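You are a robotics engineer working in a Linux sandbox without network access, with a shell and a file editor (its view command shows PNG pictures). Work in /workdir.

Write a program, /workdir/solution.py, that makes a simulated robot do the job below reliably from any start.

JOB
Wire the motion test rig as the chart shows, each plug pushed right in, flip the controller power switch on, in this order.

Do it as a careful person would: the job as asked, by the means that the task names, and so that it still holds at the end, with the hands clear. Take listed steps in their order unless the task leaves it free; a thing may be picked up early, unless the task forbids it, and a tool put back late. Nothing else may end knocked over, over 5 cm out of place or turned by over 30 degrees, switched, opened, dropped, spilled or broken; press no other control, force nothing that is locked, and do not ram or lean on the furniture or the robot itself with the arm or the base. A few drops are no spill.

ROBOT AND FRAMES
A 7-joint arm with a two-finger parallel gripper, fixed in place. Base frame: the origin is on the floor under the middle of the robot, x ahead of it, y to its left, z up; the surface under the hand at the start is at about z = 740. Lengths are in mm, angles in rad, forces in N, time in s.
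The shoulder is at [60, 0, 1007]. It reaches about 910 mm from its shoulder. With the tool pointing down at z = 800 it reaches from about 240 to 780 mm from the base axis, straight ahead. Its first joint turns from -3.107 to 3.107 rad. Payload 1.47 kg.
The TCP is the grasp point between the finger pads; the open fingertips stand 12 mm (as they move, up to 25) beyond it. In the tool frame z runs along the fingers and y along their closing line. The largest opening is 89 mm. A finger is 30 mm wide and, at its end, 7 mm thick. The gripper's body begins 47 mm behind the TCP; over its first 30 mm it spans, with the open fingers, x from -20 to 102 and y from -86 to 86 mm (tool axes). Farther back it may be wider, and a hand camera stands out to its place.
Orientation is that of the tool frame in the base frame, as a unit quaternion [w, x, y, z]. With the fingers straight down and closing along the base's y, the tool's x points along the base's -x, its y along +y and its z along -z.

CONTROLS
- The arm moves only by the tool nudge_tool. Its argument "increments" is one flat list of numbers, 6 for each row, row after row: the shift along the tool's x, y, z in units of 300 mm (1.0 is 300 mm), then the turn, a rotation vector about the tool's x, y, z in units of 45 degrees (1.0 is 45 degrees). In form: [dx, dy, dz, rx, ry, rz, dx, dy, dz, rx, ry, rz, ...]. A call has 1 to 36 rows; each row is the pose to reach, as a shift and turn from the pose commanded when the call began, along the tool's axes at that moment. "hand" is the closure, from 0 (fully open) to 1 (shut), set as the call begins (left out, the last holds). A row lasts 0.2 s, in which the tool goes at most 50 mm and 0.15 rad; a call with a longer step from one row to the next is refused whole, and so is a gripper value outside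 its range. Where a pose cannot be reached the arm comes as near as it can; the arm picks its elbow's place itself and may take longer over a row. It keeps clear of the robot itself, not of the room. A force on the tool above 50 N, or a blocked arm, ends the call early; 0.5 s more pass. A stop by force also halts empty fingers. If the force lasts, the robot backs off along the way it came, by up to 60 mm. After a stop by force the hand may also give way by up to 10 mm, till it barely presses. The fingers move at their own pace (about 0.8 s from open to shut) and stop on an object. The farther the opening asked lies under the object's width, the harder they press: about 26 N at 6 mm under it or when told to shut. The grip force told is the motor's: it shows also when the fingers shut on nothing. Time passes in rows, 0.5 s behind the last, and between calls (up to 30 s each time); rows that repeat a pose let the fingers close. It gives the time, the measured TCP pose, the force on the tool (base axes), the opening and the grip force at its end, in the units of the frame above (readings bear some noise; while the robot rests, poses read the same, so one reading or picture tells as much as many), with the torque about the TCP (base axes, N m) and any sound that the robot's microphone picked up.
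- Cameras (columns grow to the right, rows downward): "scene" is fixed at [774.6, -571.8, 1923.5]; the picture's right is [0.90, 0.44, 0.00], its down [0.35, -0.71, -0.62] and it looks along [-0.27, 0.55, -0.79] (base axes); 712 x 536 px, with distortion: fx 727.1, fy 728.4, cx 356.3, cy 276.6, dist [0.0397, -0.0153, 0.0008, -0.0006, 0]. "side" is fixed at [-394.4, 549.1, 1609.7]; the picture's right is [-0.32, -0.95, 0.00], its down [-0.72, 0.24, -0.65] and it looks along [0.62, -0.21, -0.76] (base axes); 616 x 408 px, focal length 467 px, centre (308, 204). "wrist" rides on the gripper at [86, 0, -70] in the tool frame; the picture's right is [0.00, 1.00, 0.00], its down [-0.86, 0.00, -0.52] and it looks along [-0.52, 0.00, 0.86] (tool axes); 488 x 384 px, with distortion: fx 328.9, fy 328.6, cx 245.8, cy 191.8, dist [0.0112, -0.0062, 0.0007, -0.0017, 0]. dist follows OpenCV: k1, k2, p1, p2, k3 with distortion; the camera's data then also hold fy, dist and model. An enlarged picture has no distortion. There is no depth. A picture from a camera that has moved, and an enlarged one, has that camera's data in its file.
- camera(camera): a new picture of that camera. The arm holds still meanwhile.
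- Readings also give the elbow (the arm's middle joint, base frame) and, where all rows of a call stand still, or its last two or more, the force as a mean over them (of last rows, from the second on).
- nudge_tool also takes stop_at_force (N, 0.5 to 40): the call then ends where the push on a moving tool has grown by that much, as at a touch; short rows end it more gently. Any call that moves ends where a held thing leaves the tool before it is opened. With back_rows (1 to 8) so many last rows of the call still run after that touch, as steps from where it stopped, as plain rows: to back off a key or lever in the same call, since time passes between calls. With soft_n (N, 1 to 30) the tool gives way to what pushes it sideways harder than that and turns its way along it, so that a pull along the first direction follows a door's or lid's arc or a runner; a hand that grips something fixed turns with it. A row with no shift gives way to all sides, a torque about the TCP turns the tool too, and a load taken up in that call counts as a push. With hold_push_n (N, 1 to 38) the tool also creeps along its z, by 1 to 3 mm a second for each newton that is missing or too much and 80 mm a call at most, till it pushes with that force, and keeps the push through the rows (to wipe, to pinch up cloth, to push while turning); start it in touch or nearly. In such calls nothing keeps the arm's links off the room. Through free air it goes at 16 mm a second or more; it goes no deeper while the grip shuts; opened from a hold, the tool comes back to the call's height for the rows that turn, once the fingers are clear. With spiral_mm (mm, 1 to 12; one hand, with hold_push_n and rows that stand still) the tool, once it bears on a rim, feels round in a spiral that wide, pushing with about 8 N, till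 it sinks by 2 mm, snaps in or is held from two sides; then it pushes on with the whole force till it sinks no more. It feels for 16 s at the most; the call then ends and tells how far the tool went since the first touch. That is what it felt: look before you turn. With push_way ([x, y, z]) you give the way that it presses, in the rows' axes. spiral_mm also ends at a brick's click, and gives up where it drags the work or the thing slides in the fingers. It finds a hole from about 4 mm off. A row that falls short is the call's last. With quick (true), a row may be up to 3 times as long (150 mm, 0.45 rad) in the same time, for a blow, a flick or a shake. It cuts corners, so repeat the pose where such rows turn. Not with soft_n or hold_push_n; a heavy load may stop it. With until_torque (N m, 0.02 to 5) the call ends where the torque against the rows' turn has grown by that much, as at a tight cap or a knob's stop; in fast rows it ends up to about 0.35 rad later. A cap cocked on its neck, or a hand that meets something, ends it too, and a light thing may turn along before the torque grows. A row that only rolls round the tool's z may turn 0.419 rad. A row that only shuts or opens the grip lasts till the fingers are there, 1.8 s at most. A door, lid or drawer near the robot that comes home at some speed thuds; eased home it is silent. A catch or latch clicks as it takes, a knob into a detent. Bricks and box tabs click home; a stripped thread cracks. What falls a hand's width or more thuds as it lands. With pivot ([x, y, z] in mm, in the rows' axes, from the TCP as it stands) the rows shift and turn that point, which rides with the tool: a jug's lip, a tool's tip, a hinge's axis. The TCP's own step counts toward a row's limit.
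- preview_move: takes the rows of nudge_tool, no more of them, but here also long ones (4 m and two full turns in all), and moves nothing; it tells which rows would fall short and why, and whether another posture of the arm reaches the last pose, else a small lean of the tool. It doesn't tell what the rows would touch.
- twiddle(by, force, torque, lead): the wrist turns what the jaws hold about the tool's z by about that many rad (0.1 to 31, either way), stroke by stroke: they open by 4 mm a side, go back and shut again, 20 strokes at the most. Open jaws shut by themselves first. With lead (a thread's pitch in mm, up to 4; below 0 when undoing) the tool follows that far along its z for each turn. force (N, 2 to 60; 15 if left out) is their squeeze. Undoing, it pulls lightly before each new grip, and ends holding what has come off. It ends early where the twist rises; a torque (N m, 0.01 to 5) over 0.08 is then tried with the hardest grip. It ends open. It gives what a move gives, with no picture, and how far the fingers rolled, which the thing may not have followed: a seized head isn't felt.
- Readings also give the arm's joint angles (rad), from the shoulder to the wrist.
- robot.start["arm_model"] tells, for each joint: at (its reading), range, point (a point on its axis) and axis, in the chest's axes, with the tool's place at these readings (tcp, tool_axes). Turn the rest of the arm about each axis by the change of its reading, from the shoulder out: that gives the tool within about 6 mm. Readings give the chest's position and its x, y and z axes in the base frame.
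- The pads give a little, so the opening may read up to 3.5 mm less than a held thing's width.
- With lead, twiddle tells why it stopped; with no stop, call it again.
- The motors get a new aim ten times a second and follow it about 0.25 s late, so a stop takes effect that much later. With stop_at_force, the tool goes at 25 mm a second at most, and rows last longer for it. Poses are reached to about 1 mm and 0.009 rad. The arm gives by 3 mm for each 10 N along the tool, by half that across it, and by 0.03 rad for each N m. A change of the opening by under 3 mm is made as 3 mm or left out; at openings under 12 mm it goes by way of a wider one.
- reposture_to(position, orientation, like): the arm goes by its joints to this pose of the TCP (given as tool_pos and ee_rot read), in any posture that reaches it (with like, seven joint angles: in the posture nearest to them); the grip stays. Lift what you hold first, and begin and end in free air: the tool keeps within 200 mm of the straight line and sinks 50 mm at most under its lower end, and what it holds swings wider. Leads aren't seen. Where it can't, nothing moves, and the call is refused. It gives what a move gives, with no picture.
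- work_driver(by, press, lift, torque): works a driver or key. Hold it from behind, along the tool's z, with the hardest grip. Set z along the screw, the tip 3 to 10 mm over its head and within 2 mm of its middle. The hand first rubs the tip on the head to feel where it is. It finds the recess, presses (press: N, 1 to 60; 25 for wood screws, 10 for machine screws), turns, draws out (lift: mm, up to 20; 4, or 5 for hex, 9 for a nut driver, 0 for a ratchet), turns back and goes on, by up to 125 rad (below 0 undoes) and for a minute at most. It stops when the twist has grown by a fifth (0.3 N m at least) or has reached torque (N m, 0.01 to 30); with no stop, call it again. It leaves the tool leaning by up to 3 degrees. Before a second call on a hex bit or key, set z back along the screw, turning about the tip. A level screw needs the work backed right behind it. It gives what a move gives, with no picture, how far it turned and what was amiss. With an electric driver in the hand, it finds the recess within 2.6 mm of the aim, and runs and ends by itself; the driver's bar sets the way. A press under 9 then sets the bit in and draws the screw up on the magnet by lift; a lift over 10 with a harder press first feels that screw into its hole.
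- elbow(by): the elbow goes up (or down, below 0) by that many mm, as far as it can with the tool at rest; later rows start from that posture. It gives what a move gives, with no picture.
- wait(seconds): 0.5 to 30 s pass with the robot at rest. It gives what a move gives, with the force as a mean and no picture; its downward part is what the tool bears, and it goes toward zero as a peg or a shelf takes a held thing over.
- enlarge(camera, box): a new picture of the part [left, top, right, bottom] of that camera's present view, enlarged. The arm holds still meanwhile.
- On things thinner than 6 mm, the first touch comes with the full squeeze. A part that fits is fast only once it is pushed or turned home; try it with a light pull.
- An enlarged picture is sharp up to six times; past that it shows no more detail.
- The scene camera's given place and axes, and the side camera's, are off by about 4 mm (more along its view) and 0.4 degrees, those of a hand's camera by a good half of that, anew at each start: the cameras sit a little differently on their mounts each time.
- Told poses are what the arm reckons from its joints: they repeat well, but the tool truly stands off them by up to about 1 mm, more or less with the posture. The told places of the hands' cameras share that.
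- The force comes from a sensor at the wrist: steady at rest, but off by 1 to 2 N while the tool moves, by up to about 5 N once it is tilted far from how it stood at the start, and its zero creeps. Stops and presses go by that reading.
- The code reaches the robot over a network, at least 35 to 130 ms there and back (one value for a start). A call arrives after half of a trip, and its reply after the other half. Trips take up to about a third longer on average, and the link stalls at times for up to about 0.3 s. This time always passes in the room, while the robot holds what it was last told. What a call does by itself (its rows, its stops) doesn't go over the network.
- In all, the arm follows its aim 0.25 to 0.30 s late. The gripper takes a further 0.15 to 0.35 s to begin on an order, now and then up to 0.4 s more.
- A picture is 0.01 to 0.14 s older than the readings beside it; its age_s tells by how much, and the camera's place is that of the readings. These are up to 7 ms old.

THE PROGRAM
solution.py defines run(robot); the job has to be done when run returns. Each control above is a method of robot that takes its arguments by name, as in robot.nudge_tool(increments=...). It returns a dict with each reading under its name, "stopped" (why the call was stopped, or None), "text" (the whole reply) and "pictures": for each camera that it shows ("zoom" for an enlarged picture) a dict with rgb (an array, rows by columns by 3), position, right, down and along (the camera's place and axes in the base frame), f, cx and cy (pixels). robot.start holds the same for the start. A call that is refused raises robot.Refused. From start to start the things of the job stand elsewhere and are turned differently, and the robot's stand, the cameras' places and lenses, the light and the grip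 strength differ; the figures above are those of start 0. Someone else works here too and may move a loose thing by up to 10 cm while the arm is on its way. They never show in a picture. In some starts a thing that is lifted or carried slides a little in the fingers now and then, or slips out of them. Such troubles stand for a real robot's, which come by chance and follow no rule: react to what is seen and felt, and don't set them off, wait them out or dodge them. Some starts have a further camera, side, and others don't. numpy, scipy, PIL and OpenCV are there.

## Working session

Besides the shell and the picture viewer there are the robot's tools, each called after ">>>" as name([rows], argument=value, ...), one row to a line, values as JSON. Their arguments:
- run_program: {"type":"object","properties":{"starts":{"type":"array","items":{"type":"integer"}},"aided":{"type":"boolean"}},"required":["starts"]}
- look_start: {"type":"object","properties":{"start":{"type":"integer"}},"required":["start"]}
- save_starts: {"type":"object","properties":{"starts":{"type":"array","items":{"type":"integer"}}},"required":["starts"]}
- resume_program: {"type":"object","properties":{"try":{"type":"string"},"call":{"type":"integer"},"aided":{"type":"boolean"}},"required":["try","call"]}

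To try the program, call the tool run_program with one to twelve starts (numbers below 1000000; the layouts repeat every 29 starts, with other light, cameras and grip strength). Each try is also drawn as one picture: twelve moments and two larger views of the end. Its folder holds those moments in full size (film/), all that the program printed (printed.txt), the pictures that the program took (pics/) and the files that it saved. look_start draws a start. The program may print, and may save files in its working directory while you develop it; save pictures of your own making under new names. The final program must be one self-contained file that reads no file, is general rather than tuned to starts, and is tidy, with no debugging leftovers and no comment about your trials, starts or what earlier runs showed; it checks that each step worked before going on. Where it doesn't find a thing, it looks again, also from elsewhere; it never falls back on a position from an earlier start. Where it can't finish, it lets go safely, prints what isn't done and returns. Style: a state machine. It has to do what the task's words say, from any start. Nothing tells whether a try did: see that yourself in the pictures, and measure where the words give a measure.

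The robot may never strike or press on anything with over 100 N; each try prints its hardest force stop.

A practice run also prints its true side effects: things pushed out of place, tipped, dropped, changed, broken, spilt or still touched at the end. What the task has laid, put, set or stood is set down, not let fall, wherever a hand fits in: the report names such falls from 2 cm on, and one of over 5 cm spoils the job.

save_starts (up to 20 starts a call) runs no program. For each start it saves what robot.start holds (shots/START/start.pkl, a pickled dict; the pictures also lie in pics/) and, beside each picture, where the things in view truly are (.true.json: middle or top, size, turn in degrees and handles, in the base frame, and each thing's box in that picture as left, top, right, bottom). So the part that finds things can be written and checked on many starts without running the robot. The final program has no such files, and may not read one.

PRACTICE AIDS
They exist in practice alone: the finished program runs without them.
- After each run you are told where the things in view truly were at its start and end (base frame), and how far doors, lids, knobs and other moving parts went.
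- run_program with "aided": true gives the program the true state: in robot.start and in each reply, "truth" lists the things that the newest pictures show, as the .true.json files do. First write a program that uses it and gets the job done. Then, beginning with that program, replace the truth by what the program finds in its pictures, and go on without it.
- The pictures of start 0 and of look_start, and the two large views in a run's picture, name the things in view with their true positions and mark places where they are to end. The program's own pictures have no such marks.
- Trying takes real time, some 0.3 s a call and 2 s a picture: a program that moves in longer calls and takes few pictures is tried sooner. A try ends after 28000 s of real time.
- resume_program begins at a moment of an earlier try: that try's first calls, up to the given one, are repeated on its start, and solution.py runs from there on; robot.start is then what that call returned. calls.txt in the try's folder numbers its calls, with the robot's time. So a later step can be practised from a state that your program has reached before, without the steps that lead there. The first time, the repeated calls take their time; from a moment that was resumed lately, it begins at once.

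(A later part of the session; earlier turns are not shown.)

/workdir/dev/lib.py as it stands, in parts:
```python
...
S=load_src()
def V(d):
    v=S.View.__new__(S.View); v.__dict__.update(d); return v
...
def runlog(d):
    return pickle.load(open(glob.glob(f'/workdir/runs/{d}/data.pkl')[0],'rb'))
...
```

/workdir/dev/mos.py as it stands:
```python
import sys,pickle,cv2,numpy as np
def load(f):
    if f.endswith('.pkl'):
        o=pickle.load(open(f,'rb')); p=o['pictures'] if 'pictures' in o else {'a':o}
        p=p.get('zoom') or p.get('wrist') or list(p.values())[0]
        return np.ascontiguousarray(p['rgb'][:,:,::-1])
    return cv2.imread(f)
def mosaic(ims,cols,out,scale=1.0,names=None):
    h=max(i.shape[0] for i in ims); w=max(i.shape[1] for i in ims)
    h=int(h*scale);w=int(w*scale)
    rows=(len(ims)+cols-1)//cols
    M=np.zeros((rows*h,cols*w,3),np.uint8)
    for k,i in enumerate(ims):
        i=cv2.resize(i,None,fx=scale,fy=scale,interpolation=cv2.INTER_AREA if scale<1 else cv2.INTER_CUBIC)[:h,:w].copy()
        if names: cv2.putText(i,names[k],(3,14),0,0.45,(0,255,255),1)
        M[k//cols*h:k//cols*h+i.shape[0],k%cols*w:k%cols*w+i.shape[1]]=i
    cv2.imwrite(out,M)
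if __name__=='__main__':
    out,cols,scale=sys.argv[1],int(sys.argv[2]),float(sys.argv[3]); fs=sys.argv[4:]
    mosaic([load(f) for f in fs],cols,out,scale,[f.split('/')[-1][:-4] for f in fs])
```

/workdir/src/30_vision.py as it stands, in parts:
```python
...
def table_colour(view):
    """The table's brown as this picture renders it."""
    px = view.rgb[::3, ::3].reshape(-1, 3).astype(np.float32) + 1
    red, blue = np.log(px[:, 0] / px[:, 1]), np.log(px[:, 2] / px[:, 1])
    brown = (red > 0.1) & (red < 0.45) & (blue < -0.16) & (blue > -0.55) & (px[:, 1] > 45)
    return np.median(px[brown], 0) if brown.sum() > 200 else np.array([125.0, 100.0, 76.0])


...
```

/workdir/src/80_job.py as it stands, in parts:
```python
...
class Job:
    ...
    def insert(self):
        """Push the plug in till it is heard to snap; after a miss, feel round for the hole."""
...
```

```bash
cd /workdir; cat src/80_job.py
```

```text
# ----------------------------------------------------------- state machine

SURVEY_Z = TABLE_Z + 360.0
MAX_PICKS, MAX_FAILURES = 36, 7


class Job:
    """Each state is a method that returns the next state, or None at the end."""

    def __init__(self, robot):
        self.robot, self.arm = robot, Arm(robot)
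        self.kin = self.arm.kin
        self.rig = self.table = None
        self.filled = []            # sockets with their plug pushed home
        self.tries = Counter()      # of each step
        self.failures = Counter()   # at each socket
        self.mirages = []           # places where a closer look showed no plug
        self.slides = {socket: [] for socket in SOCKET_COLOUR}    # those made for each socket's plug
        self.reseated = set()       # sockets whose plug has been pushed home a second time
        self.missed = set()         # sockets whose plug got away from the fingers where it lies
        self.misfits = [np.zeros(3)]    # of the sockets as felt, against the rig as now reckoned
        self.socket = self.plug = self.grasp = self.hold = None
        self.switched = False

    def again(self, step, limit):
        self.tries[step] += 1
        return self.tries[step] <= limit

    @property
    def ahead(self):
        return level(self.rig.heading)

    def reach_upright(self, position, axes):
        """Travel high up to this pose, arriving with the elbow upright."""
        arm, joints = self.arm, self.kin.posture(position, axes)
        if joints is not None and abs(arm.joints[2]) > 1.3:
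            if arm.position[2] < SURVEY_Z - 40:
                arm.travel(at_height(arm.position, TRAVEL_Z), arm.axes)
                arm.travel(position, axes)
            arm.reposture(position, axes, joints)
        return arm.travel(position, axes)

    def overview(self, places):
        """Pictures of the table in front of the rig, from these places (u, v)."""
        views, axes = [], tool_axes(self.rig.heading, 0.35)
        for u, v in places:
            go = self.reach_upright if abs(u) < 150 else self.arm.travel
            go(self.rig.world([u, v, SURVEY_Z]), axes)
            views.append(self.arm.look())
        return views

    # ------------------------------------------------------------- the rig

    def find_rig(self):
        views = [View(picture) for picture in self.robot.start["pictures"].values()]
        self.rig = locate_rig(views)
        for azimuth in self.kin.azimuth(self.arm.position) + np.array([0, 0.6, 1.2, -0.6, -1.2]):
            if self.rig is None:
                self.arm.travel(at_height(self.kin.shoulder + 400 * level(azimuth), SURVEY_Z), tool_axes(azimuth, 0.7))
                views.append(self.arm.look())
                self.rig = locate_rig(views)
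        return self.finish if self.rig is None else self.measure_sockets

    def measure_sockets(self):
        arm, rough = self.arm, self.rig
        arm.set_opening(FULL_OPENING)
        views = self.overview([(50, -165), (-200, -165)])
        for u in np.array([-170, -20, 130, 280]) + 35 * self.tries["sockets"]:
            position = rough.world([u, -120, TRAVEL_Z])
            facing = rough.heading + min(0, wrap(self.kin.azimuth(position) - 0.15 - rough.heading))
            arm.travel(position, tool_axes(facing + np.pi, -0.15))
            views.append(arm.look())
        if not arm.mount.any():
            arm.mount = fit_mount(views)
            views = [arm.remount(view) for view in views]
        rig = measure_rig(views[2:], rough)
        if rig is not None:
            rig.sockets = {**rough.sockets, **rig.sockets}
            self.rig = rig
        if len(self.rig.sockets) == len(SOCKET_COLOUR):
            return self.survey
        return self.measure_sockets if self.again("sockets", 3) else self.finish

    # ---------------------------------------------------------- the choice

    def survey(self):
        if len(self.filled) == len(SOCKET_COLOUR):
            return self.inspect
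        if not self.again("pick", MAX_PICKS):
            return self.finish
        self.arm.travel(at_height(self.arm.position, max(self.arm.position[2], TRAVEL_Z)), self.arm.axes)
        self.arm.set_opening(FULL_OPENING)
        places = [(-290, -140), (50, -165), (390, -135)]
        if self.rig.local(self.arm.position)[0] > 50:
            places.reverse()
        self.table = Table(self.overview(places), self.rig, self.filled, self.mirages)
        return self.choose

    def choose(self):
        pairs, options = pairings(self.table), []
        forecast = Forecast(self.table, pairs)
        for plug, socket in pairs:
            if self.failures[socket] < MAX_FAILURES:
                grasp = self.way_to_take(plug, socket)
                cost = (1.5 if grasp is None else 0.15 * grasp.cost) + 1.5 * self.failures[socket]
                options.append((cost + forecast.cost(socket, forecast.filled), socket, plug))
        if not options:
            return self.survey if self.again("survey", 3) else self.finish
        _, self.socket, self.plug = min(options, key=lambda option: option[0])
        return self.aim

    def way_to_take(self, plug, socket):
        if plug.score < 0.8:
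            return None
        return plan_grasp(self.kin, self.table, plug, socket, boldness=len(self.slides[socket]) % 4,
                          max_roll=0.2 if socket in self.missed else 0.3)

    def failed(self):
        self.failures[self.socket] += 1
        return self.survey

    def hover(self, plug):
        """Put the camera over a plug."""
        for pitch in (0.0, 0.2, 0.4):
            position = at_height(plug.middle - level(plug.heading) * (10 + 150 * pitch), TRAVEL_Z)
            axes = tool_axes(plug.heading, pitch)
            if self.kin.posture(position, axes) is not None:
                return self.arm.travel(position, axes)
        azimuth = self.kin.azimuth(plug.middle)
        return self.arm.travel(at_height(plug.middle - 150 * level(azimuth), TRAVEL_Z), tool_axes(azimuth, 0.7))

    def aim(self):
        """Look at the chosen plug from close by, and settle how to take it."""
        for look in range(3):
            guess = self.plug
            if not self.hover(guess):
                break
            view = self.arm.look_closely(guess.middle, 1.7) if guess.score else self.arm.look()
            near = Table([view], self.rig, self.filled)
            plug = min(near.plugs_of(guess.colour), key=lambda p: np.linalg.norm(p.middle - guess.middle), default=None)
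            moved = np.inf if plug is None else np.linalg.norm(plug.middle - guess.middle)
            if moved > 120 and not look:
                gone = guess.score > 0.95 and all(np.linalg.norm(guess.middle - place) > 15 for place in self.mirages)
                self.mirages.append(guess.middle)
                return self.failed() if gone else self.slide
            if look and (moved > 25 or plug.score < min(guess.score, 0.8)):
                break
            near.fill_in(self.table, view, without=guess)
            self.table, self.plug = near, plug
            if plug.score > 0.8 and guess.score and moved < 25 and abs(wrap(plug.heading - guess.heading)) < 0.6:
                self.grasp = self.way_to_take(plug, self.socket)
                return self.slide if self.grasp is None else self.grip
        return self.slide

    # ------------------------------------------------------------ handling

    def approach(self, grasp):
        """Bring the fingers to just over their place; True if they got there."""
        arm, position = self.arm, grasp.position
        arm.set_opening(grasp.opening)
        return (arm.travel(position + grasp.upward * (TRAVEL_Z - position[2]), grasp.axes)
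                and arm.move(position + 24 * grasp.upward, step=12, stop_at_force=8) and arm.settle())

    def descend(self, grasp):
        """Bring the open fingers down round a plug; True if they got there."""
        arm, position = self.arm, grasp.position
        if not self.approach(grasp):
            return False
        if not arm.move(position, step=4, stop_at_force=3.5):
            arm.move(arm.position + 0.6 * grasp.upward)
        return (arm.position - position) @ grasp.upward < max(1.5, 6.5 - grasp.lift)

    def withdraw(self, upward=UP):
        """Raise the empty hand; should a cord catch on it, give way and open."""
        arm = self.arm
        arm.move(arm.position + 25 * upward, step=8)
        for _ in range(3):
            rest = arm.force
            if arm.move(at_height(arm.position, max(arm.position[2], TRAVEL_Z)), step=5, stop_at_force=7):
                return
            arm.move(arm.position + 40 * unit(arm.force - rest - 0.5 * UP), step=5, stop_at_force=10)
            arm.set_opening(45)

    def holding(self):
        return -2.5 < self.arm.opening - PLUG_WIDTH[self.plug.colour] < 4.0

    def shut_on(self, grasp):
        """Shut the fingers.  A rolled hand can sink further once they are nearly shut."""
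        if abs(grasp.roll) > 0.15:
            nearly = PLUG_WIDTH[self.plug.colour] + 3
            room = (grasp.opening - nearly) / 2 * np.tan(abs(grasp.roll)) + 1
            self.arm.set_opening(nearly)
            if not self.arm.move(self.arm.position - room * grasp.upward, step=1.5, stop_at_force=3):
                self.arm.move(self.arm.position + 0.6 * grasp.upward)
        self.arm.set_opening(0)

    def grip(self):
        arm, grasp = self.arm, self.grasp
        if self.descend(grasp):
            self.shut_on(grasp)
            if self.holding():
                self.hold = hold_of(grasp, arm.measured()[0])
                return self.lift
            missed = arm.opening < 8
            arm.set_opening(grasp.opening)
            if missed:
                self.missed.add(self.socket)
                self.withdraw(grasp.upward)
                return self.failed()
        self.withdraw(grasp.upward)
        return self.slide

    def held_face(self):
        return self.arm.position + self.arm.axes @ self.hold.face

    @property
    def pull(self):
        """How hard the held plug's cord may be drawn: harder each time it has caught."""
        return min(7 + 4 * self.tries["caught", self.socket], 19)

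    def lift(self):
        """Raise the plug and bring it clear of the rig, with the hand upright."""
        face, heading = self.held_face() + 14 * self.grasp.upward, self.plug.heading
        u, v, _ = self.rig.local(face)
        clear = self.rig.world([u, min(v, CARRY_V), TABLE_Z + 28])
        path = [(self.arm.position + 14 * self.grasp.upward, self.arm.axes), self.hold.pose(clear, heading)]
        if not self.arm.follow(path, step=10, stop_at_force=self.pull) or not self.holding():
            return self.let_go
        if self.plug.colour in SQUARE_TIPPED and self.arm.opening < PLUG_HEIGHT + 0.55:
            return self.turn_over
        return self.carry if can_insert(self.kin, self.rig, self.socket, self.hold) else self.lay_aside

    def carry(self):
        arm, rig = self.arm, self.rig
        u = rig.u_of(self.socket)
        raised = arm.position + UP * (CARRY_Z - self.held_face()[2])
        if not (arm.move(raised, step=10, stop_at_force=self.pull)
                and arm.follow(arm.arc(*self.hold.pose(rig.world([u, CARRY_V, CARRY_Z]), rig.heading))
                               + [self.hold.pose(rig.world([u, -55, CARRY_Z]), rig.heading)],
                               step=15, swing=0.1, stop_at_force=self.pull)):
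            return self.let_go
        self.tries["push"] = 0
        return self.check_hold

    def see_hold(self):
        """Update how the plug sits in the hand; False if it does not show there."""
        view = self.arm.look_closely(self.held_face() - 4 * self.arm.axes[:, 0], 3.0)
        hold, plainness = fit_held(view, self.plug.colour, self.hold)
        if plainness < (0.45 if abs(hold.pitch - self.hold.pitch) < 0.1 else 0.55):
            return False
        self.hold = Hold(hold.face, hold.pitch if abs(hold.pitch - self.hold.pitch) > 0.03 else self.hold.pitch,
                         hold.roll if abs(hold.roll) > 0.04 and self.plug.colour in SQUARE_TIPPED else 0.0)
        return True

    def check_hold(self):
        if not self.holding():
            return self.let_go
        self.plug = Plug(self.plug.colour, at_height(self.held_face(), LYING_Z), self.rig.heading)
        if self.see_hold() and can_insert(self.kin, self.rig, self.socket, self.hold):
            return self.insert
        self.failures[self.socket] += 1
        return self.lay_aside

    def push_home(self):
        """Press along the socket's axis, giving way sideways, and ease off again."""
        self.arm.press(self.ahead, 38, 11, soft_n=3)
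        self.arm.press(self.ahead, 2, 7, soft_n=3)

    def gap(self):
        return (self.rig.sockets[self.socket] - self.held_face()) @ self.ahead

    def insert(self):
        """Push the plug in till it is heard to snap; after a miss, feel round for the hole."""
        arm, tip, snaps = self.arm, TIPS[self.plug.colour][0], self.arm.snaps
        aside = (0, 0, 2, -2)[self.tries["push"]] * self.rig.axes[0]
        home, axes = self.hold.pose(self.rig.sockets[self.socket] + aside, self.rig.heading)
        before = home - (tip + 7) * self.ahead
        if (arm.follow([(before - 6 * self.ahead + 10 * UP, axes), (before, axes)], step=8, stop_at_force=self.pull)
                and arm.settle() and self.holding()):
            arm.move(home, step=2, stop_at_force=4)
            if self.tries["push"]:
                arm.press(self.ahead, 34, 3, spiral_mm=5)
            if not self.tries["push"] or (arm.snaps == snaps and self.gap() < tip - 2):
                self.push_home()
            if arm.snaps > snaps:
                self.learn_rig()
                return self.release
        return self.back_off

    def back_off(self):
        """Draw the plug back from a socket that it did not snap into."""
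        arm, rig = self.arm, self.rig
        arm.move(arm.position - max(25 - self.gap(), 3) * self.ahead, step=5, stop_at_force=38)
        if arm.opening < 9:
            return self.release    # it stayed in the socket: the inspection will tell how far
        if not arm.move(*self.hold.pose(rig.world([rig.u_of(self.socket), -55, CARRY_Z]), rig.heading),
                        step=8, stop_at_force=8):
            return self.let_go
        if self.again("push", 3):
            return self.check_hold
        self.failures[self.socket] += 1
        return self.lay_aside

    def learn_rig(self):
        """Shift the rig to where its sockets have been felt to be."""
        self.misfits.append(at_height(self.held_face() - self.rig.sockets[self.socket], 0))
        shift = np.median(self.misfits, 0)
        self.rig, self.misfits = self.rig.shifted(shift), [misfit - shift for misfit in self.misfits]

    def release(self):
        self.arm.set_opening(24)
        self.withdraw()
        self.filled.append(self.socket)
        print(f"{self.plug.colour} plug is in {self.socket}")
        return self.survey

    # ------------------------------------------------------------ recovery

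    def put_down(self):
        """Lower the hand till the plug or the fingers meet the table, and open."""
        arm = self.arm
        if arm.opening > 8:
            drop = (arm.position + hand_points(26) @ arm.axes.T)[:, 2].min() - TABLE_Z - 1
            arm.move(arm.position - UP * drop, step=4, stop_at_force=3.5)
        arm.set_opening(26)
        if arm.axes[2, 2] > -0.8:    # a hand on its side first draws back from under the plug
            arm.move(arm.position - 25 * arm.axes[:, 2], step=5)
        self.withdraw()

    def let_go(self):
        """The plug slipped out or its cord is caught."""
        self.tries["caught", self.socket] += self.holding()
        self.put_down()
        return self.failed()

    def lay_aside(self):
        """Lay the held plug where it can be taken better."""
        arm = self.arm
        spot = free_spot(self.kin, self.table, self.plug, self.hold, self.socket)
        over = at_height(spot.face, self.held_face()[2])
        arm.follow(arm.arc(*self.hold.pose(over, spot.heading)), step=15, swing=0.1, stop_at_force=7)
        self.put_down()
        return self.survey

    def turn_over(self):
        """A square tip that stands on edge does not fit.  The bend that a cord keeps behind its
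        plug decides how the plug lies: bend it anew with the plug rolled, and lay it down so."""
        arm = self.arm
        top, away, heading, bent, laid = plan_turn_over(self.kin, self.rig, self.socket, self.hold)
        below = Plug(self.plug.colour, at_height(top, LYING_Z), heading)
        spot = free_spot(self.kin, self.table, below, laid, self.socket)
        self.failures[self.socket] += 1
        if (arm.move(at_height(arm.position, TABLE_Z + 90), step=10, stop_at_force=self.pull)
                and arm.follow(arm.arc(*self.hold.pose(top, heading)) + [bent.pose(top, heading)],
                               step=15, swing=0.1, stop_at_force=self.pull)):
            if other_end(self.socket) in self.filled:
                arm.move(arm.position + 170 * away, step=5, stop_at_force=2)
            arm.follow([bent.pose(top, heading), laid.pose(spot.face + 20 * UP, heading)], step=10, stop_at_force=7)
        self.put_down()
        return self.survey

    def slide(self):
        """Bear on a plug that cannot be taken, or on its cord, and slide it out into the open."""
        arm, plan = self.arm, plan_slide(self.kin, self.table, self.plug, self.socket, self.slides[self.socket])
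        if plan is None:
            return self.failed()
        self.slides[self.socket].append(plan)
        self.missed.discard(self.socket)
        press, shift = plan
        if not self.approach(press) or arm.move(press.position, step=2, stop_at_force=2.5):
            self.withdraw()
            return self.failed()
        arm.move(arm.position - 2.2 * UP)
        arm.move(arm.position + shift, step=3.7, stop_at_force=6)
        self.withdraw()
        self.failures[self.socket] += 0.3
        return self.survey

    # ------------------------------------------------------------- the end

    def inspect(self):
        """See from above that every plug still sits as far in as the others."""
        arm, rig, gaps = self.arm, self.rig, {}
        arm.set_opening(26)
        for socket in sorted(self.filled, key=rig.u_of):
            if abs(rig.local(arm.position) - [rig.u_of(socket), -82, TRAVEL_Z]).max() > 50:
                arm.travel(rig.world([rig.u_of(socket) + 40, -82, TRAVEL_Z]), tool_axes(rig.heading, 0.35))
            gaps[socket] = gap_at_socket(arm.look_closely(rig.sockets[socket] - 18 * self.ahead, 4.0), rig, socket)
        self.filled = [socket for socket in self.filled if gaps[socket] is not None]
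        if len(self.filled) < len(SOCKET_COLOUR):
            return self.survey
        self.socket = max(gaps, key=lambda socket: gaps[socket] - 5 * (socket in self.reseated))
        gap = gaps[self.socket] - np.median(list(gaps.values()))
        if gap < (6.5 if self.socket in self.reseated else 1.5):
            return self.flip_switch
        self.plug = Plug(SOCKET_COLOUR[self.socket], rig.sockets[self.socket] - gap * self.ahead, rig.heading)
        if self.again("reseat", 3):
            return self.reseat
        self.filled.remove(self.socket)
        return self.finish

    def reseat(self):
        """Take a plug that stands out of its socket and push it home."""
        arm = self.arm
        grasp = Grasp(self.plug, 0.22, 0.0, 24, 6, SOCKET_Z - TABLE_Z - 8)
        if self.descend(grasp):
            arm.set_opening(0)
            if self.holding():
                self.push_home()
                self.reseated.add(self.socket)
            arm.set_opening(24)
        self.withdraw()
        return self.inspect

    def flip_switch(self):
        """Push the lever over with a finger's inner face, then feel that it stays there."""
        arm, rig = self.arm, self.rig

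        def place(v, height=101):
            return rig.world([0, v, TABLE_Z + height])

        arm.travel(at_height(arm.position, TRAVEL_Z), arm.axes)
        arm.set_opening(44)
        if (arm.travel(place(25, TRAVEL_Z - TABLE_Z), tool_axes(rig.heading - np.pi / 2))
                and arm.move(place(25), step=10, stop_at_force=5)):
            arm.move(place(53), step=2, stop_at_force=38)
            arm.move(place(38), step=5)
            touched = not arm.move(place(60), step=1.5, stop_at_force=3)
            self.switched = touched and rig.local(arm.position)[1] > 49
            arm.move(place(40), step=5)
        self.withdraw()
        return self.flip_switch if not self.switched and self.again("switch", 2) else self.finish

    def finish(self):
        if self.rig is not None:
            self.arm.travel(self.rig.world([50, -165, SURVEY_Z - 100]), tool_axes(self.rig.heading, 0.35))
        for socket, colour in SOCKET_COLOUR.items():
            if socket not in self.filled:
                print(f"not done: {colour} plug into {socket}")
        print("the controller is switched on" if self.switched else "not done: power switch")
        return None


def run(robot):
    job = Job(robot)
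    state = job.find_rig
    while state is not None:
        state = state()
```

```bash
cd /workdir; cat dev/lib.py dev/show.py dev/trace.py dev/sum.sh dev/ortho.py dev/mk.sh dev/ed.py; ls runs/036_start147 runs/036_start147/pics | head -60
```

```text
import glob,pickle,sys,os
sys.path.insert(0,'/workdir/dev')
from mos import mosaic
import cv2,numpy as np
def load_src():
    g={'__name__':'sol'}
    import types
    m=types.ModuleType('sol'); sys.modules['sol']=m
    for f in sorted(glob.glob('/workdir/src/*.py')): exec(compile(open(f).read(),f,'exec'),m.__dict__)
    return m
S=load_src()
def V(d):
    v=S.View.__new__(S.View); v.__dict__.update(d); return v
def data(f):
    D=pickle.load(open(f,'rb')); return {k:(V(v) if isinstance(v,dict) and 'rgb' in v else v) for k,v in D.items()}
def bgr(v): return np.ascontiguousarray(v.rgb[:,:,::-1])
def truth_rig(T):
    sw=[t for t in T if 'switch' in t['name']][0]; ax=S.unit(sw['axis']); return S.Rig(S.at_height(sw['pivot'],0),np.arctan2(ax[1],ax[0])-np.pi/2)
def mounted(f):
    D=data(f); m=S.fit_mount([D[k] for k in D if k[:2] in('sv','pl')])
    for v in D.values():
        if isinstance(v,S.View): R=v.tool[1]; v.origin=v.origin+R@m[:3]; v.axes=v.axes@S.Rotation.from_rotvec(R@m[3:]).as_matrix().T
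    return D
def poly(im,px,col,closed=True): cv2.polylines(im,[(np.array(px)*16).astype(np.int32)],closed,col,1,cv2.LINE_AA,4)
def dots(im,px,col):
    for p in px: cv2.circle(im,tuple((p*16).astype(int)),10,col,-1,cv2.LINE_AA,4)
COL={'red':(60,60,255),'green':(60,200,60),'blue':(255,120,40),'white':(255,255,255),'yellow':(0,220,240)}
def draw_table(T,k=1.3):
    im=np.full((int(460*k),int(1250*k),3),50,np.uint8); rig=T.rig
    px=lambda P:(np.array([680,110])-np.asarray(P)[...,:2])*k
    for b in T.blocks: poly(im,px([(b[0],b[2]),(b[1],b[2]),(b[1],b[3]),(b[0],b[3])]),(150,150,150))
    for c,P in T.cords.items():
        for p in px(rig.local(P)).astype(int): cv2.circle(im,tuple(p),1,tuple(int(.7*x) for x in COL[c]),-1)
    for p in T.plugs:
        poly(im,px(rig.local(p.face+np.array([(0,8,0),(14,0,0),(0,-8,0),(-24,-8,0),(-24,8,0)])@S.turn(S.UP,p.heading).T)),COL[p.colour])
        for s in T.trace(p): dots(im,px(rig.local([s.face])),(255,0,255))
    return im
def runlog(d):
    return pickle.load(open(glob.glob(f'/workdir/runs/{d}/data.pkl')[0],'rb'))
def gam(v): return (255*(bgr(v)/255.)**0.75).astype(np.uint8)
def rig_of(d): return S.Rig(d['origin'],d['heading'],d['sockets'])
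import sys; sys.path.insert(0,'/workdir/dev')
from lib import *
# usage: show.py cols scale run:n,n,n[.k] ...
ims=[]
for a in sys.argv[3:]:
    d,ns=a.split(':'); L=runlog(d)
    for n in ns.split(','):
        n,_,k=n.partition('.')
        for e in L:
            if e[1]==int(n):
                vs=e[2] if isinstance(e[2],list) else [e[2]]
                for v in ([vs[int(k)]] if k else vs):
                    im=gam(V(v)); cv2.putText(im,f'{d[4:]} #{n}',(4,14),0,0.5,(0,255,255),1); ims.append(im)
mosaic(ims,int(sys.argv[1]),'/workdir/view/a.png',float(sys.argv[2]))


# ---- development tracing
import pickle, traceback
_LOG=[]; _DATA=[]; _N=[0]
def _p(*a):
    s=' '.join(str(x) for x in a); _LOG.append(s)
def _r(x,n=1): return np.round(np.asarray(x,float),n).tolist()
class _Spy:
    def __init__(s,robot): s._r=robot; s.start=robot.start; s.Refused=robot.Refused
    def __getattr__(s,name):
        f=getattr(s._r,name)
        def g(**k):
            _N[0]+=1; r=f(**k)
            if name in('nudge_tool','reposture_to'):
                heard=[l for l in r['text'].split('\n') if 'heard' in l or 'first touch' in l]
                if r['stopped'] or heard: _p('     #%d'%_N[0],'STOP' if r['stopped'] else '',(r['stopped'] or '')[:70],' '.join(heard)[:200],'F',_r(r['ft_force']),'z',r['tool_pos'][2],'w',r['gripper_width'])
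            if 'out of reach' in r['text'] and name=='nudge_tool': _p('     #%d'%_N[0],'SHORT',r['text'].split('out of reach')[1].split('\n')[0][34:160])
            if 'truth' in r: _Spy.truth=r['truth']
            return r
        return g
_Spy.truth=None
_fit=fit_held
def fit_held(view,colour,g):
    r=_fit(view,colour,g); _DATA.append(('held',_N[0],dict(view.__dict__),colour,g.face,g.pitch))
    _p('     held #%d'%_N[0],_r(g.face),'d',_r(r[0].face-g.face),'roll',round(r[0].roll,2),'pitch',round(g.pitch,2),'d',round(r[0].pitch-g.pitch,3),'q',round(r[1],2),'w',view.opening); return r
_ti=Table.__init__
def _tinit(s,views,rig,filled,*a):
    _ti(s,views,rig,filled,*a); _DATA.append(('table',_N[0],[dict(v.__dict__) for v in views],dict(rig.__dict__),list(filled),_Spy.truth))
    _p('     table #%d'%_N[0],' '.join('%s(%d,%d,%d|%.2f)'%(p.colour[0],*rig.local(p.middle)[:2],np.degrees(wrap(p.heading-rig.heading)),p.score) for p in sorted(s.plugs,key=lambda p:p.colour)))
Table.__init__=_tinit
_ph=Arm.press
def _push(s,way,force,rows,**k):
    j=_Spy.job; g=j.gap() if j.hold else 0; n=s.snaps; _ph(s,way,force,rows,**k); P,R=s.measured()
    if j.hold: _p('     push',force,'spiral' if 'spiral_mm' in k else 'soft','from',_r(g),s.snaps>n,'face-socket',_r(j.rig.axes@(P+R@j.hold.face-j.rig.sockets[j.socket])),'F',_r(j.rig.axes@s.force),'w',s.opening,'tilt',_r(rotvec(R@tool_axes(j.rig.heading,j.hold.pitch).T)@j.rig.axes.T,3))
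Arm.press=_push
_gs=gap_at_socket
def gap_at_socket(view,rig,socket):
    r=_gs(view,rig,socket); _DATA.append(('gap',_N[0],dict(view.__dict__),dict(rig.__dict__),socket)); _p('     gap #%d'%_N[0],socket,r); return r
_ps=plan_slide
def plan_slide(kin,table,plug,socket,*a):
    r=_ps(kin,table,plug,socket,*a); _p('     slideplan',r and (_r(table.rig.local(plug.middle)[:2],0),'plug' if r[0].lift>5 else 'cord',_r(table.rig.local(r[0].target.face)[:2],0),'by',_r((table.rig.axes@r[1])[:2],0))); return r
_de=Job.descend
def _desc(s,g):
    r=_de(s,g)
    if not r: _p('     descend failed, off',_r(s.arm.position-g.position),'joints',_r(s.arm.joints,2))
    return r
Job.descend=_desc
def _make(spy):
    job=Job(spy); return job,job.find_rig
def _snap(job,tag,view=None):
    _DATA.append(('pic',_N[0]+(view is None),dict((view or job.arm.look()).__dict__))); _p('     pic #%d'%_N[0],tag)
def run(robot):
    job,state=_make(_Spy(robot)); names=[]; _Spy.job=job
    try:
        while state is not None:
            n=state.__name__; x=''; names.append(n)
            if n=='aim': x=(job.plug.colour,job.socket,round(float(job.plug.score),2))
            if n=='grip': g=job.grasp; x=dict(p=g.pitch,r=round(float(g.roll),2),o=g.opening,s=g.setback,l=g.lift,c=round(float(g.cost),1))
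            if n=='lift': x=job.arm.opening
            if n in('check_hold','slide'): x=(_r(job.arm.joints[:3]),job.arm.opening)
            _p('#%d %.0fs'%(_N[0],job.arm.reply['time']),n,x)
            state=state()
    except Exception:
        _p(traceback.format_exc()); print(traceback.format_exc()[-600:])
    open('log.txt','w').write('\n'.join(_LOG)+'\n'); pickle.dump(_DATA,open('data.pkl','wb'))
    C=Counter(names); print(int(job.arm.reply['time']),{k:C[k] for k in C if k in('survey','tug','lay_aside','let_go','insert','slide','reseat','turn_over')},dict(job.failures))
#!/bin/bash
# sum.sh RUN... -> one line per pick
for d in "$@"; do echo "== $d"; python3 - "$d" <<'P'
import sys,re,numpy as np
out=''
for l in open(f'/workdir/runs/{sys.argv[1]}/log.txt'):
    m=re.match(r"#(\d+) (\d+)s (\w+) ?(.*)",l)
    if m:
        n,t,s,x=m.groups()
        if s=='aim': x=eval(x); out+=f"\n#{n} {x[1].replace('controller ','')}"+('' if x[2]>1 else f'({x[2]})')
        elif s=='grip': g=eval(x); out+='' if g['c']<.5 else ' g(%s)'%','.join(f'{k}{float(v):g}' for k,v in g.items() if (k,v) not in(('p',0),('r',0),('s',5),('l',1.8),('o',26)))
        elif s=='lift': out+=f' w{x}'
        elif s in('tug','slide','lay_aside','let_go','reseat','turn_over'): out+=f' #{n}:{s}'
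        elif s in('inspect','flip_switch','finish'): out+=f'\n#{n} {t}s {s}'
    elif 'held #' in l:
        q=float(l.split()[-3]); d=float(l.split()[-5]); out+=(f' q{q}' if q<.62 else '')+(f' dp{d}' if abs(d)>.1 else '')
    elif ' push 3' in l:
        m=re.search(r"push \d+ (\w+) from (\S+) (True|False) face-socket \[(.*?), (.*?),",l); out+=' '+('S' if m[1]=='spiral' else '')+m[2]+('ok' if m[3]=='True' else f'F[{m[4]},{m[5]}]')
    elif 'slideplan' in l or 'tugplan' in l: out+=' '+re.sub(r"\.0|[' ]",'',l.split('plan')[1].strip())
    elif 'SHORT' in l: out+=' short'
    elif 'passed its limit' in l: out+=' LIMIT'
    elif 'descend failed' in l: out+=' DF'
    elif ' gap #' in l: out+=' '+l.split()[-1]
    elif 'Error' in l: out+='\n'+l
print(re.sub(r'ok\n#\d+ ','ok | ',out.strip()))
P
done
import sys; sys.path.insert(0,'/workdir/dev')
from lib import *
# ortho.py cols k run:n,n  -> top views of surveys (u from 620 to -420)
def ortho(e,k,u0=620,u1=-420):
    rig=rig_of(e[3]); u,v=np.meshgrid(np.arange(u0,u1,-1/k),np.arange(70,-290,-1/k)); P=rig.world(np.stack([u,v,np.full_like(u,745)],-1))
    im=np.zeros(u.shape+(3,),np.uint8); best=np.full(u.shape,1e9)
    for d in e[2]:
        w=V(d); hid=S.hidden_in(w,rig,S.BLOCKS[:0]).astype(np.float32); ok=w.shows(P,1)&(w.sample(hid,P)<.1)
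        c=np.linalg.norm(P-w.origin,axis=-1)+1e4*~ok; m=(c<best)&w.shows(P,1); im[m]=w.sample(gam(w),P)[m]; best=np.where(m,c,best)
    cv2.putText(im,f'#{e[1]}',(4,14),0,0.5,(0,255,255),1); return im
if __name__=='__main__':
    ims=[]; lim=[int(x) for x in os.environ.get('U','620,-420').split(',')]
    for a in sys.argv[3:]:
        d,ns=a.split(':'); L=runlog(d)
        ims+=[ortho(e,float(sys.argv[2]),*lim) for n in ns.split(',') for e in L if e[0]=='table' and e[1]==int(n)]
    mosaic(ims,int(sys.argv[1]),'/workdir/view/a.png',1.0)
#!/bin/bash
cd /workdir; cat src/*.py | sed 's/^        print(f"{self.plug.colour} plug is in.*$//' > solution.py; cat dev/trace.py >> solution.py; python3 -m py_compile solution.py
def sub(p,a,b,n=1):
    s=open(p).read(); assert s.count(a)>=1,(p,a); open(p,'w').write(s.replace(a,b) if n==0 else s.replace(a,b,n))
def cut(p,a,b,new):
    s=open(p).read(); i=s.index(a); j=s.index(b,i) if b else len(s); open(p,'w').write(s[:i]+new+s[j:])
runs/036_start147:
calls.txt
data.pkl
film
film.png
log.txt
pics
printed.txt
solution.py

runs/036_start147/pics:
000_scene.json
000_scene.png
000_side.json
000_side.png
000_wrist.json
000_wrist.png
004_wrist.json
004_wrist.png
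007_wrist.json
007_wrist.png
010_wrist.json
010_wrist.png
012_wrist.json
012_wrist.png
014_wrist.json
014_wrist.png
017_wrist.json
017_wrist.png
022_wrist.json
022_wrist.png
025_wrist.json
025_wrist.png
029_wrist.json
029_wrist.png
036_wrist.json
036_wrist.png
039_wrist.json
039_wrist.png
042_wrist.json
042_wrist.png
046_wrist.json
046_wrist.png
049_wrist.json
049_wrist.png
051_wrist.json
051_wrist.png
056_wrist.json
056_wrist.png
058_wrist.json
058_wrist.png
060_wrist.json
060_wrist.png
```

```bash
cd /workdir; python3 dev/show.py 3 1.0 036_start147:24 036_start148:24 2>&1 | tail -3; head -8 runs/036_start148/log.txt; python3 - <<'P'
import sys; sys.path.insert(0,'/workdir/dev')
from lib import *
for d in ['036_start147','036_start148']:
    L=runlog(d)
    for e in L[:4]:
        if e[0]=='table':
            print(d,e[1],e[3]['origin'],e[3]['heading'],[S.table_colour(V(v)) for v in e[2]])
P
```

```text
#0 0s find_rig 
#0 0s measure_sockets 
#14 18s survey 
     table #24 b(206,-49,-91|1.32) b(571,-38,89|1.29) g(453,-255,95|1.23) g(93,-194,-88|1.20) r(469,-201,87|1.31) r(116,-256,-89|1.30) w(-116,-52,86|1.18) w(-480,-88,-95|1.18) y(31,-77,79|1.35) y(-327,-143,-101|1.35)
#24 32s choose 
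#24 32s aim ('yellow', 'controller PROBE', 1.35)
     table #26 y(31,-76,80|1.36)
#26 38s grip {'p': 0.0, 'r': -0.0, 'o': 26, 's': 5, 'l': np.float64(1.8), 'c': 0.0}
036_start147 24 [501.7718119  387.78475418   0.        ] 0.7847317413854689 [array([125., 100.,  76.]), array([125., 100.,  76.]), array([125., 100.,  76.])]
036_start147 35 [501.7718119  387.78475418   0.        ] 0.7847317413854689 [array([125., 100.,  76.]), array([125., 100.,  76.]), array([125., 100.,  76.])]
036_start147 43 [501.7718119  387.78475418   0.        ] 0.7847317413854689 [array([125., 100.,  76.]), array([125., 100.,  76.]), array([125., 100.,  76.])]
036_start147 51 [501.7718119  387.78475418   0.        ] 0.7847317413854689 [array([125., 100.,  76.]), array([125., 100.,  76.]), array([125., 100.,  76.])]
036_start148 24 [501.89512131 318.70927535   0.        ] 0.7855676993021636 [array([152., 114.,  83.], dtype=float32), array([153., 116.,  85.], dtype=float32), array([155., 116.,  84.], dtype=float32)]
036_start148 26 [501.89512131 318.70927535   0.        ] 0.7855676993021636 [array([138., 102.,  74.], dtype=float32)]
036_start148 59 [502.02096098 319.05060185   0.        ] 0.7855676993021636 [array([157., 118.,  86.], dtype=float32), array([154., 116.,  85.], dtype=float32), array([145., 108.,  79.], dtype=float32)]
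```

View /workdir/view/a.png

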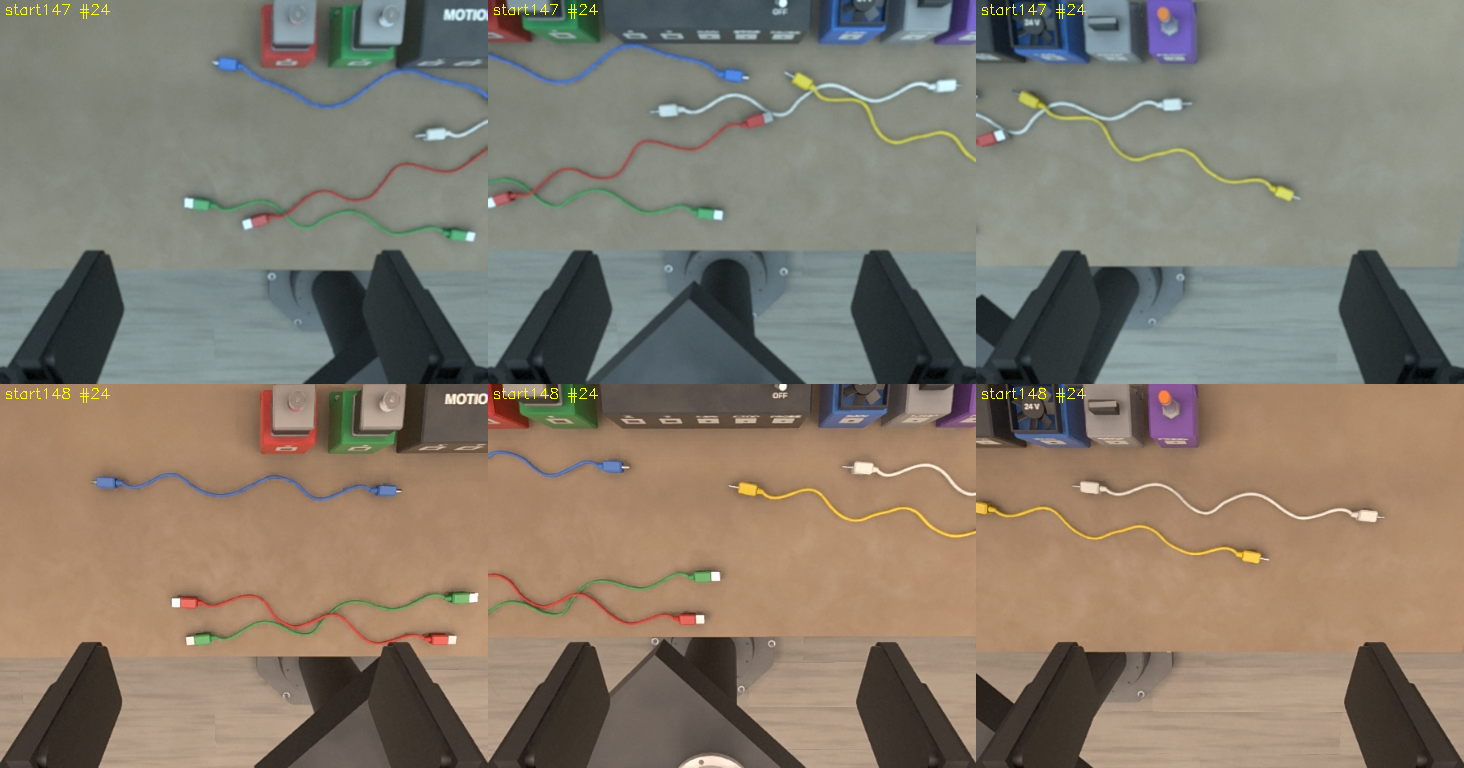

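>>> save_starts(starts=[1000,1001,1002,1003,1004,1005,1006,1007,1008,1009,1010,1011,1012,1013,1014,1015,1016,1017,1018,1019])

```text
shots/1000: start.pkl, pics/000_scene.true.json, pics/000_wrist.true.json, pics/000_side.true.json
shots/1001: start.pkl, pics/000_scene.true.json, pics/000_wrist.true.json, pics/000_side.true.json
shots/1002: start.pkl, pics/000_scene.true.json, pics/000_wrist.true.json, pics/000_side.true.json
shots/1003: start.pkl, pics/000_scene.true.json, pics/000_wrist.true.json, pics/000_side.true.json
shots/1004: start.pkl, pics/000_scene.true.json, pics/000_wrist.true.json, pics/000_side.true.json
shots/1005: start.pkl, pics/000_scene.true.json, pics/000_wrist.true.json, pics/000_side.true.json
shots/1006: start.pkl, pics/000_scene.true.json, pics/000_wrist.true.json, pics/000_side.true.json
shots/1007: start.pkl, pics/000_scene.true.json, pics/000_wrist.true.json, pics/000_side.true.json
shots/1008: start.pkl, pics/000_scene.true.json, pics/000_wrist.true.json, pics/000_side.true.json
shots/1009: start.pkl, pics/000_scene.true.json, pics/000_wrist.true.json, pics/000_side.true.json
shots/1010: start.pkl, pics/000_scene.true.json, pics/000_wrist.true.json, pics/000_side.true.json
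shots/1011: start.pkl, pics/000_scene.true.json, pics/000_wrist.true.json, pics/000_side.true.json
shots/1012: start.pkl, pics/000_scene.true.json, pics/000_wrist.true.json, pics/000_side.true.json
shots/1013: start.pkl, pics/000_scene.true.json, pics/000_wrist.true.json, pics/000_side.true.json
shots/1014: start.pkl, pics/000_scene.true.json, pics/000_wrist.true.json, pics/000_side.true.json
shots/1015: start.pkl, pics/000_scene.true.json, pics/000_wrist.true.json, pics/000_side.true.json
shots/1016: start.pkl, pics/000_scene.true.json, pics/000_wrist.true.json, pics/000_side.true.json
shots/1017: start.pkl, pics/000_scene.true.json, pics/000_wrist.true.json, pics/000_side.true.json
shots/1018: start.pkl, pics/000_scene.true.json, pics/000_wrist.true.json, pics/000_side.true.json
shots/1019: start.pkl, pics/000_scene.true.json, pics/000_wrist.true.json, pics/000_side.true.json
```

```bash
cd /workdir; dev/sum.sh 036_start149
```

```text
== 036_start149
#23 end stop w14.0 9.4ok | PROBE g(r-0.2,l1.6,c0.8) w14.0 9.1ok | STOP w14.0 11.0ok | bed probe w14.0 11.3ok | Y w14.8 12.4ok | Y motor g(o21,s-7,l6,c4.3) w15.1 #194:lay_aside
#210 Y motor w15.1 13.2ok | X g(o24,l6,c1.5) w15.1 dp-0.196 #254:lay_aside
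#268 X motor #270:slide ([392,-188],plug,[392,-188],by,[35,-35])
#292 X w14.8 13.4ok | X motor w15.1 dp0.118 11.0ok | FAN w14.0 12.4ok | fan(0.0) #395:slide ([1,-299],cord,[8,-277],by,[-0,100])
#419 fan(0.0) #422:slide ([4,-299],cord,[10,-255],by,[-0,100])
#441 fan(0.0) #444:slide ([4,-298],cord,[17,-231],by,[-0,100])
#464 fan(0.0) #467:slide ([3,-297],cord,[29,-213],by,[-0,100])
#488 fan(0.0) #491:slide ([3,-298],cord,[42,-194],by,[50,120])
#515 fan(0.0) #518:slide ([6,-299],cord,[18,-231],by,[120,50])
#541 fan(0.0) #546:slide ([2,-323],plug,[2,-323],by,[-0,100])
#564 fan(0.0) #569:slide ([2,-323],cord,[20,-279],by,[-0,130])
#591 fan(0.0) #595:slide ([0,-323],cord,[19,-257],by,[-0,130])
#617 fan(0.0) #622:slide ([4,-325],cord,[31,-213],by,[50,120])
#642 fan(0.0) #648:slide ([3,-324],cord,[23,-233],by,[-0,130])
#670 fan(0.0) #678:slide ([-2,-331],cord,[19,-265],by,[120,50])
#698 fan(0.0) #701:slide ([16,-295],cord,[54,-191],by,[50,120])
#721 fan(0.0) #726:slide ([5,-325],cord,[22,-281],by,[-0,130])
#750 fan(0.0) #756:slide ([12,-325],cord,[21,-254],by,[-0,130])
#777 fan(0.0) #780:slide ([14,-301],cord,[27,-234],by,[120,50])
#802 fan(0.0) #808:slide ([9,-325],cord,[24,-234],by,[-0,130])
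#830 fan(0.0) #833:slide ([15,-299],cord,[22,-255],by,[120,50])
#854 fan(0.0) #860:slide ([6,-325],cord,[34,-213],by,[50,120])
#883 fan(0.0) #889:slide ([12,-326],cord,[46,-192],by,[50,120])
#908 fan(0.0) #911:slide ([16,-302],cord,[49,-198],by,[-92,92])
#934 fan(0.0) #940:slide ([1,-324],plug,[1,-324],by,[-0,100])
#968 1849s finish
```

```bash
cd /workdir; grep -n "table #" runs/036_start149/log.txt | cut -c1-220 | sed -n 1,40p; grep "table #" runs/036_start149/log.txt | awk '{print $2}' | tr -d '#' | tr '\n' ','
```

```text
4:     table #23 b(54,-229,-97|1.26) b(417,-179,83|1.12) g(125,-107,-76|1.27) g(479,-197,104|1.22) r(568,-175,96|1.29) r(209,-138,-81|1.21) w(-68,-149,113|1.21) w(-427,-85,-90|1.18) y(71,-34,81|1.36) y(-282,-112,-95|1.29
7:     table #26 w(-428,-85,-90|1.23)
20:     table #55 b(54,-232,-97|1.23) b(417,-182,82|1.13) g(126,-110,-75|1.27) g(479,-199,102|1.22) r(569,-177,95|1.29) r(209,-141,-81|1.25) w(69,-169,65|1.24) y(71,-37,82|1.34) y(-282,-114,-96|1.32)
23:     table #57 g(126,-110,-75|1.27) y(72,-38,80|1.36)
36:     table #88 b(54,-234,-97|1.21) b(417,-184,82|1.12) g(126,-112,-75|1.26) g(480,-202,103|1.21) r(569,-180,94|1.31) r(210,-143,-82|1.26) w(69,-171,66|1.26) y(-288,-116,-75|1.33)
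39:     table #90 b(56,-234,-97|1.33) w(70,-171,66|1.21)
52:     table #120 b(54,-235,-98|1.22) b(417,-185,80|1.10) g(125,-113,-75|1.26) g(479,-203,103|1.25) r(569,-180,95|1.30) r(210,-144,-82|1.24) y(-288,-116,-75|1.32)
55:     table #122 y(-288,-117,-74|1.36)
68:     table #151 b(54,-235,-97|1.21) b(417,-185,83|1.12) g(125,-113,-75|1.27) g(479,-202,103|1.20) r(569,-180,95|1.31) r(209,-144,-81|1.25)
71:     table #153 g(125,-114,-75|1.28)
84:     table #182 b(50,-236,-97|1.21) b(405,-186,85|1.03) g(446,-180,106|1.20) r(545,-167,99|1.30) r(207,-113,-92|1.07)
87:     table #185 b(405,-186,84|1.18) g(445,-180,105|1.25)
93:     table #210 b(408,-177,80|1.23) b(50,-236,-98|1.20) g(415,-113,77|1.24) r(549,-166,89|1.32) r(185,-129,-91|1.17)
96:     table #212 b(409,-178,80|1.31) g(415,-113,76|1.29)
109:     table #240 b(50,-237,-97|1.23) b(408,-177,76|1.23) r(516,-176,84|1.31) r(161,-154,-90|1.08)
112:     table #242 r(159,-155,-90|1.29)
122:     table #268 b(406,-165,86|1.31) b(49,-236,-97|1.22) r(68,-108,22|1.32) r(390,-186,120|1.27)
125:     table #270 b(406,-166,86|1.34) r(392,-187,120|1.35)
131:     table #292 b(410,-163,77|1.26) b(49,-237,-97|1.21) r(398,-193,116|1.34) r(69,-109,18|1.33)
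134:     table #294 r(69,-108,18|1.29)
147:     table #327 b(49,-236,-97|1.21) b(412,-163,72|1.08) r(448,-212,120|1.34)
150:     table #329 b(413,-164,71|1.23) r(449,-213,122|1.36)
163:     table #357 b(410,-163,74|1.23) b(49,-237,-97|1.22)
166:     table #360 b(410,-164,73|1.25)
179:     table #392 
182:     table #395 
188:     table #419 
191:     table #422 
197:     table #441 
200:     table #444 
206:     table #464 
209:     table #467 
215:     table #488 
218:     table #491 
224:     table #515 
227:     table #518 
233:     table #541 
236:     table #544 b(1,-323,-151|0.81)
237:     table #546 b(-4,-329,-149|0.66)
241:     table #564 
23,26,55,57,88,90,120,122,151,153,182,185,210,212,240,242,268,270,292,294,327,329,357,360,392,395,419,422,441,444,464,467,488,491,515,518,541,544,546,564,567,569,591,593,595,617,620,622,642,645,648,670,674,676,678,698,701,721,724,726,750,753,756,777,780,802,805,808,830,833,854,857,860,883,886,889,908,911,934,937,940,959,968,
```

```bash
cd /workdir; U=620,-330 python3 dev/ortho.py 2 0.9 036_start149:23,357,392,419,541,968; sed -n 163,200p runs/036_start149/log.txt | cut -c1-200
```

```text
     table #357 b(410,-163,74|1.23) b(49,-237,-97|1.22)
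#357 666s choose 
#357 666s aim ('blue', 'controller FAN', 1.23)
     table #360 b(410,-164,73|1.25)
#360 672s grip {'p': 0.0, 'r': -0.0, 'o': 26, 's': 5, 'l': np.float64(1.8), 'c': 0.0}
#369 687s lift 14.0
#370 688s carry 
#372 705s check_hold ([0.8, 0.3, 0.2], 14.0)
     held #373 [20.4, -0.0, 19.8] d [1.1, -0.0, 0.8] roll -0.02 pitch 0.0 d 0.005 q 0.75 w 14.0
#373 705s insert 
     #377 STOP stopped in row 5: the force on the tool changed by as much as was aske  F [0.0, 0.7, -0.9] z 797.8 w 14.0
     #378   heard: snap F [-24.2, -23.9, 2.7] z 797.2 w 14.0
     push 38 soft from 12.4 True face-socket [-0.1, 0.8, -3.1] F [0.2, -34.0, 2.7] w 14.0 tilt [0.083, -0.013, -0.001]
     push 2 soft from -0.8 False face-socket [-0.2, 0.8, -2.9] F [1.6, -2.2, -6.8] w 14.0 tilt [0.057, -0.007, -0.003]
#379 717s release 
#382 724s survey 
     table #392 
#392 737s choose 
#392 737s aim ('blue', 'fan', 0.0)
     table #395 
#395 744s slide ([0.7, -0.8, 0.1], 88.9)
     slideplan ([1.0, -299.0], 'cord', [8.0, -277.0], 'by', [-0.0, 100.0])
     #403 STOP stopped in row 12: the force on the tool changed by as much as was ask  F [-0.7, 0.3, 2.0] z 768.5 w 0.0
     #405 STOP stopped in row 3: the force on the tool changed by as much as was aske  F [-0.3, -0.1, 8.1] z 768.3 w 0.0
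#407 772s survey 
     table #419 
#419 787s choose 
#419 787s aim ('blue', 'fan', 0.0)
     table #422 
#422 795s slide ([0.6, -0.8, 0.3], 88.9)
     slideplan ([4.0, -299.0], 'cord', [10.0, -255.0], 'by', [-0.0, 100.0])
     #427 STOP stopped in row 13: the force on the tool changed by as much as was ask  F [-0.4, -0.2, 1.5] z 768.5 w 0.0
     #429 STOP stopped in row 2: the force on the tool changed by as much as was aske  F [-0.1, 0.0, 1.3] z 768.4 w 0.0
#431 821s survey 
     table #441 
#441 833s choose 
#441 833s aim ('blue', 'fan', 0.0)
     table #444 
```

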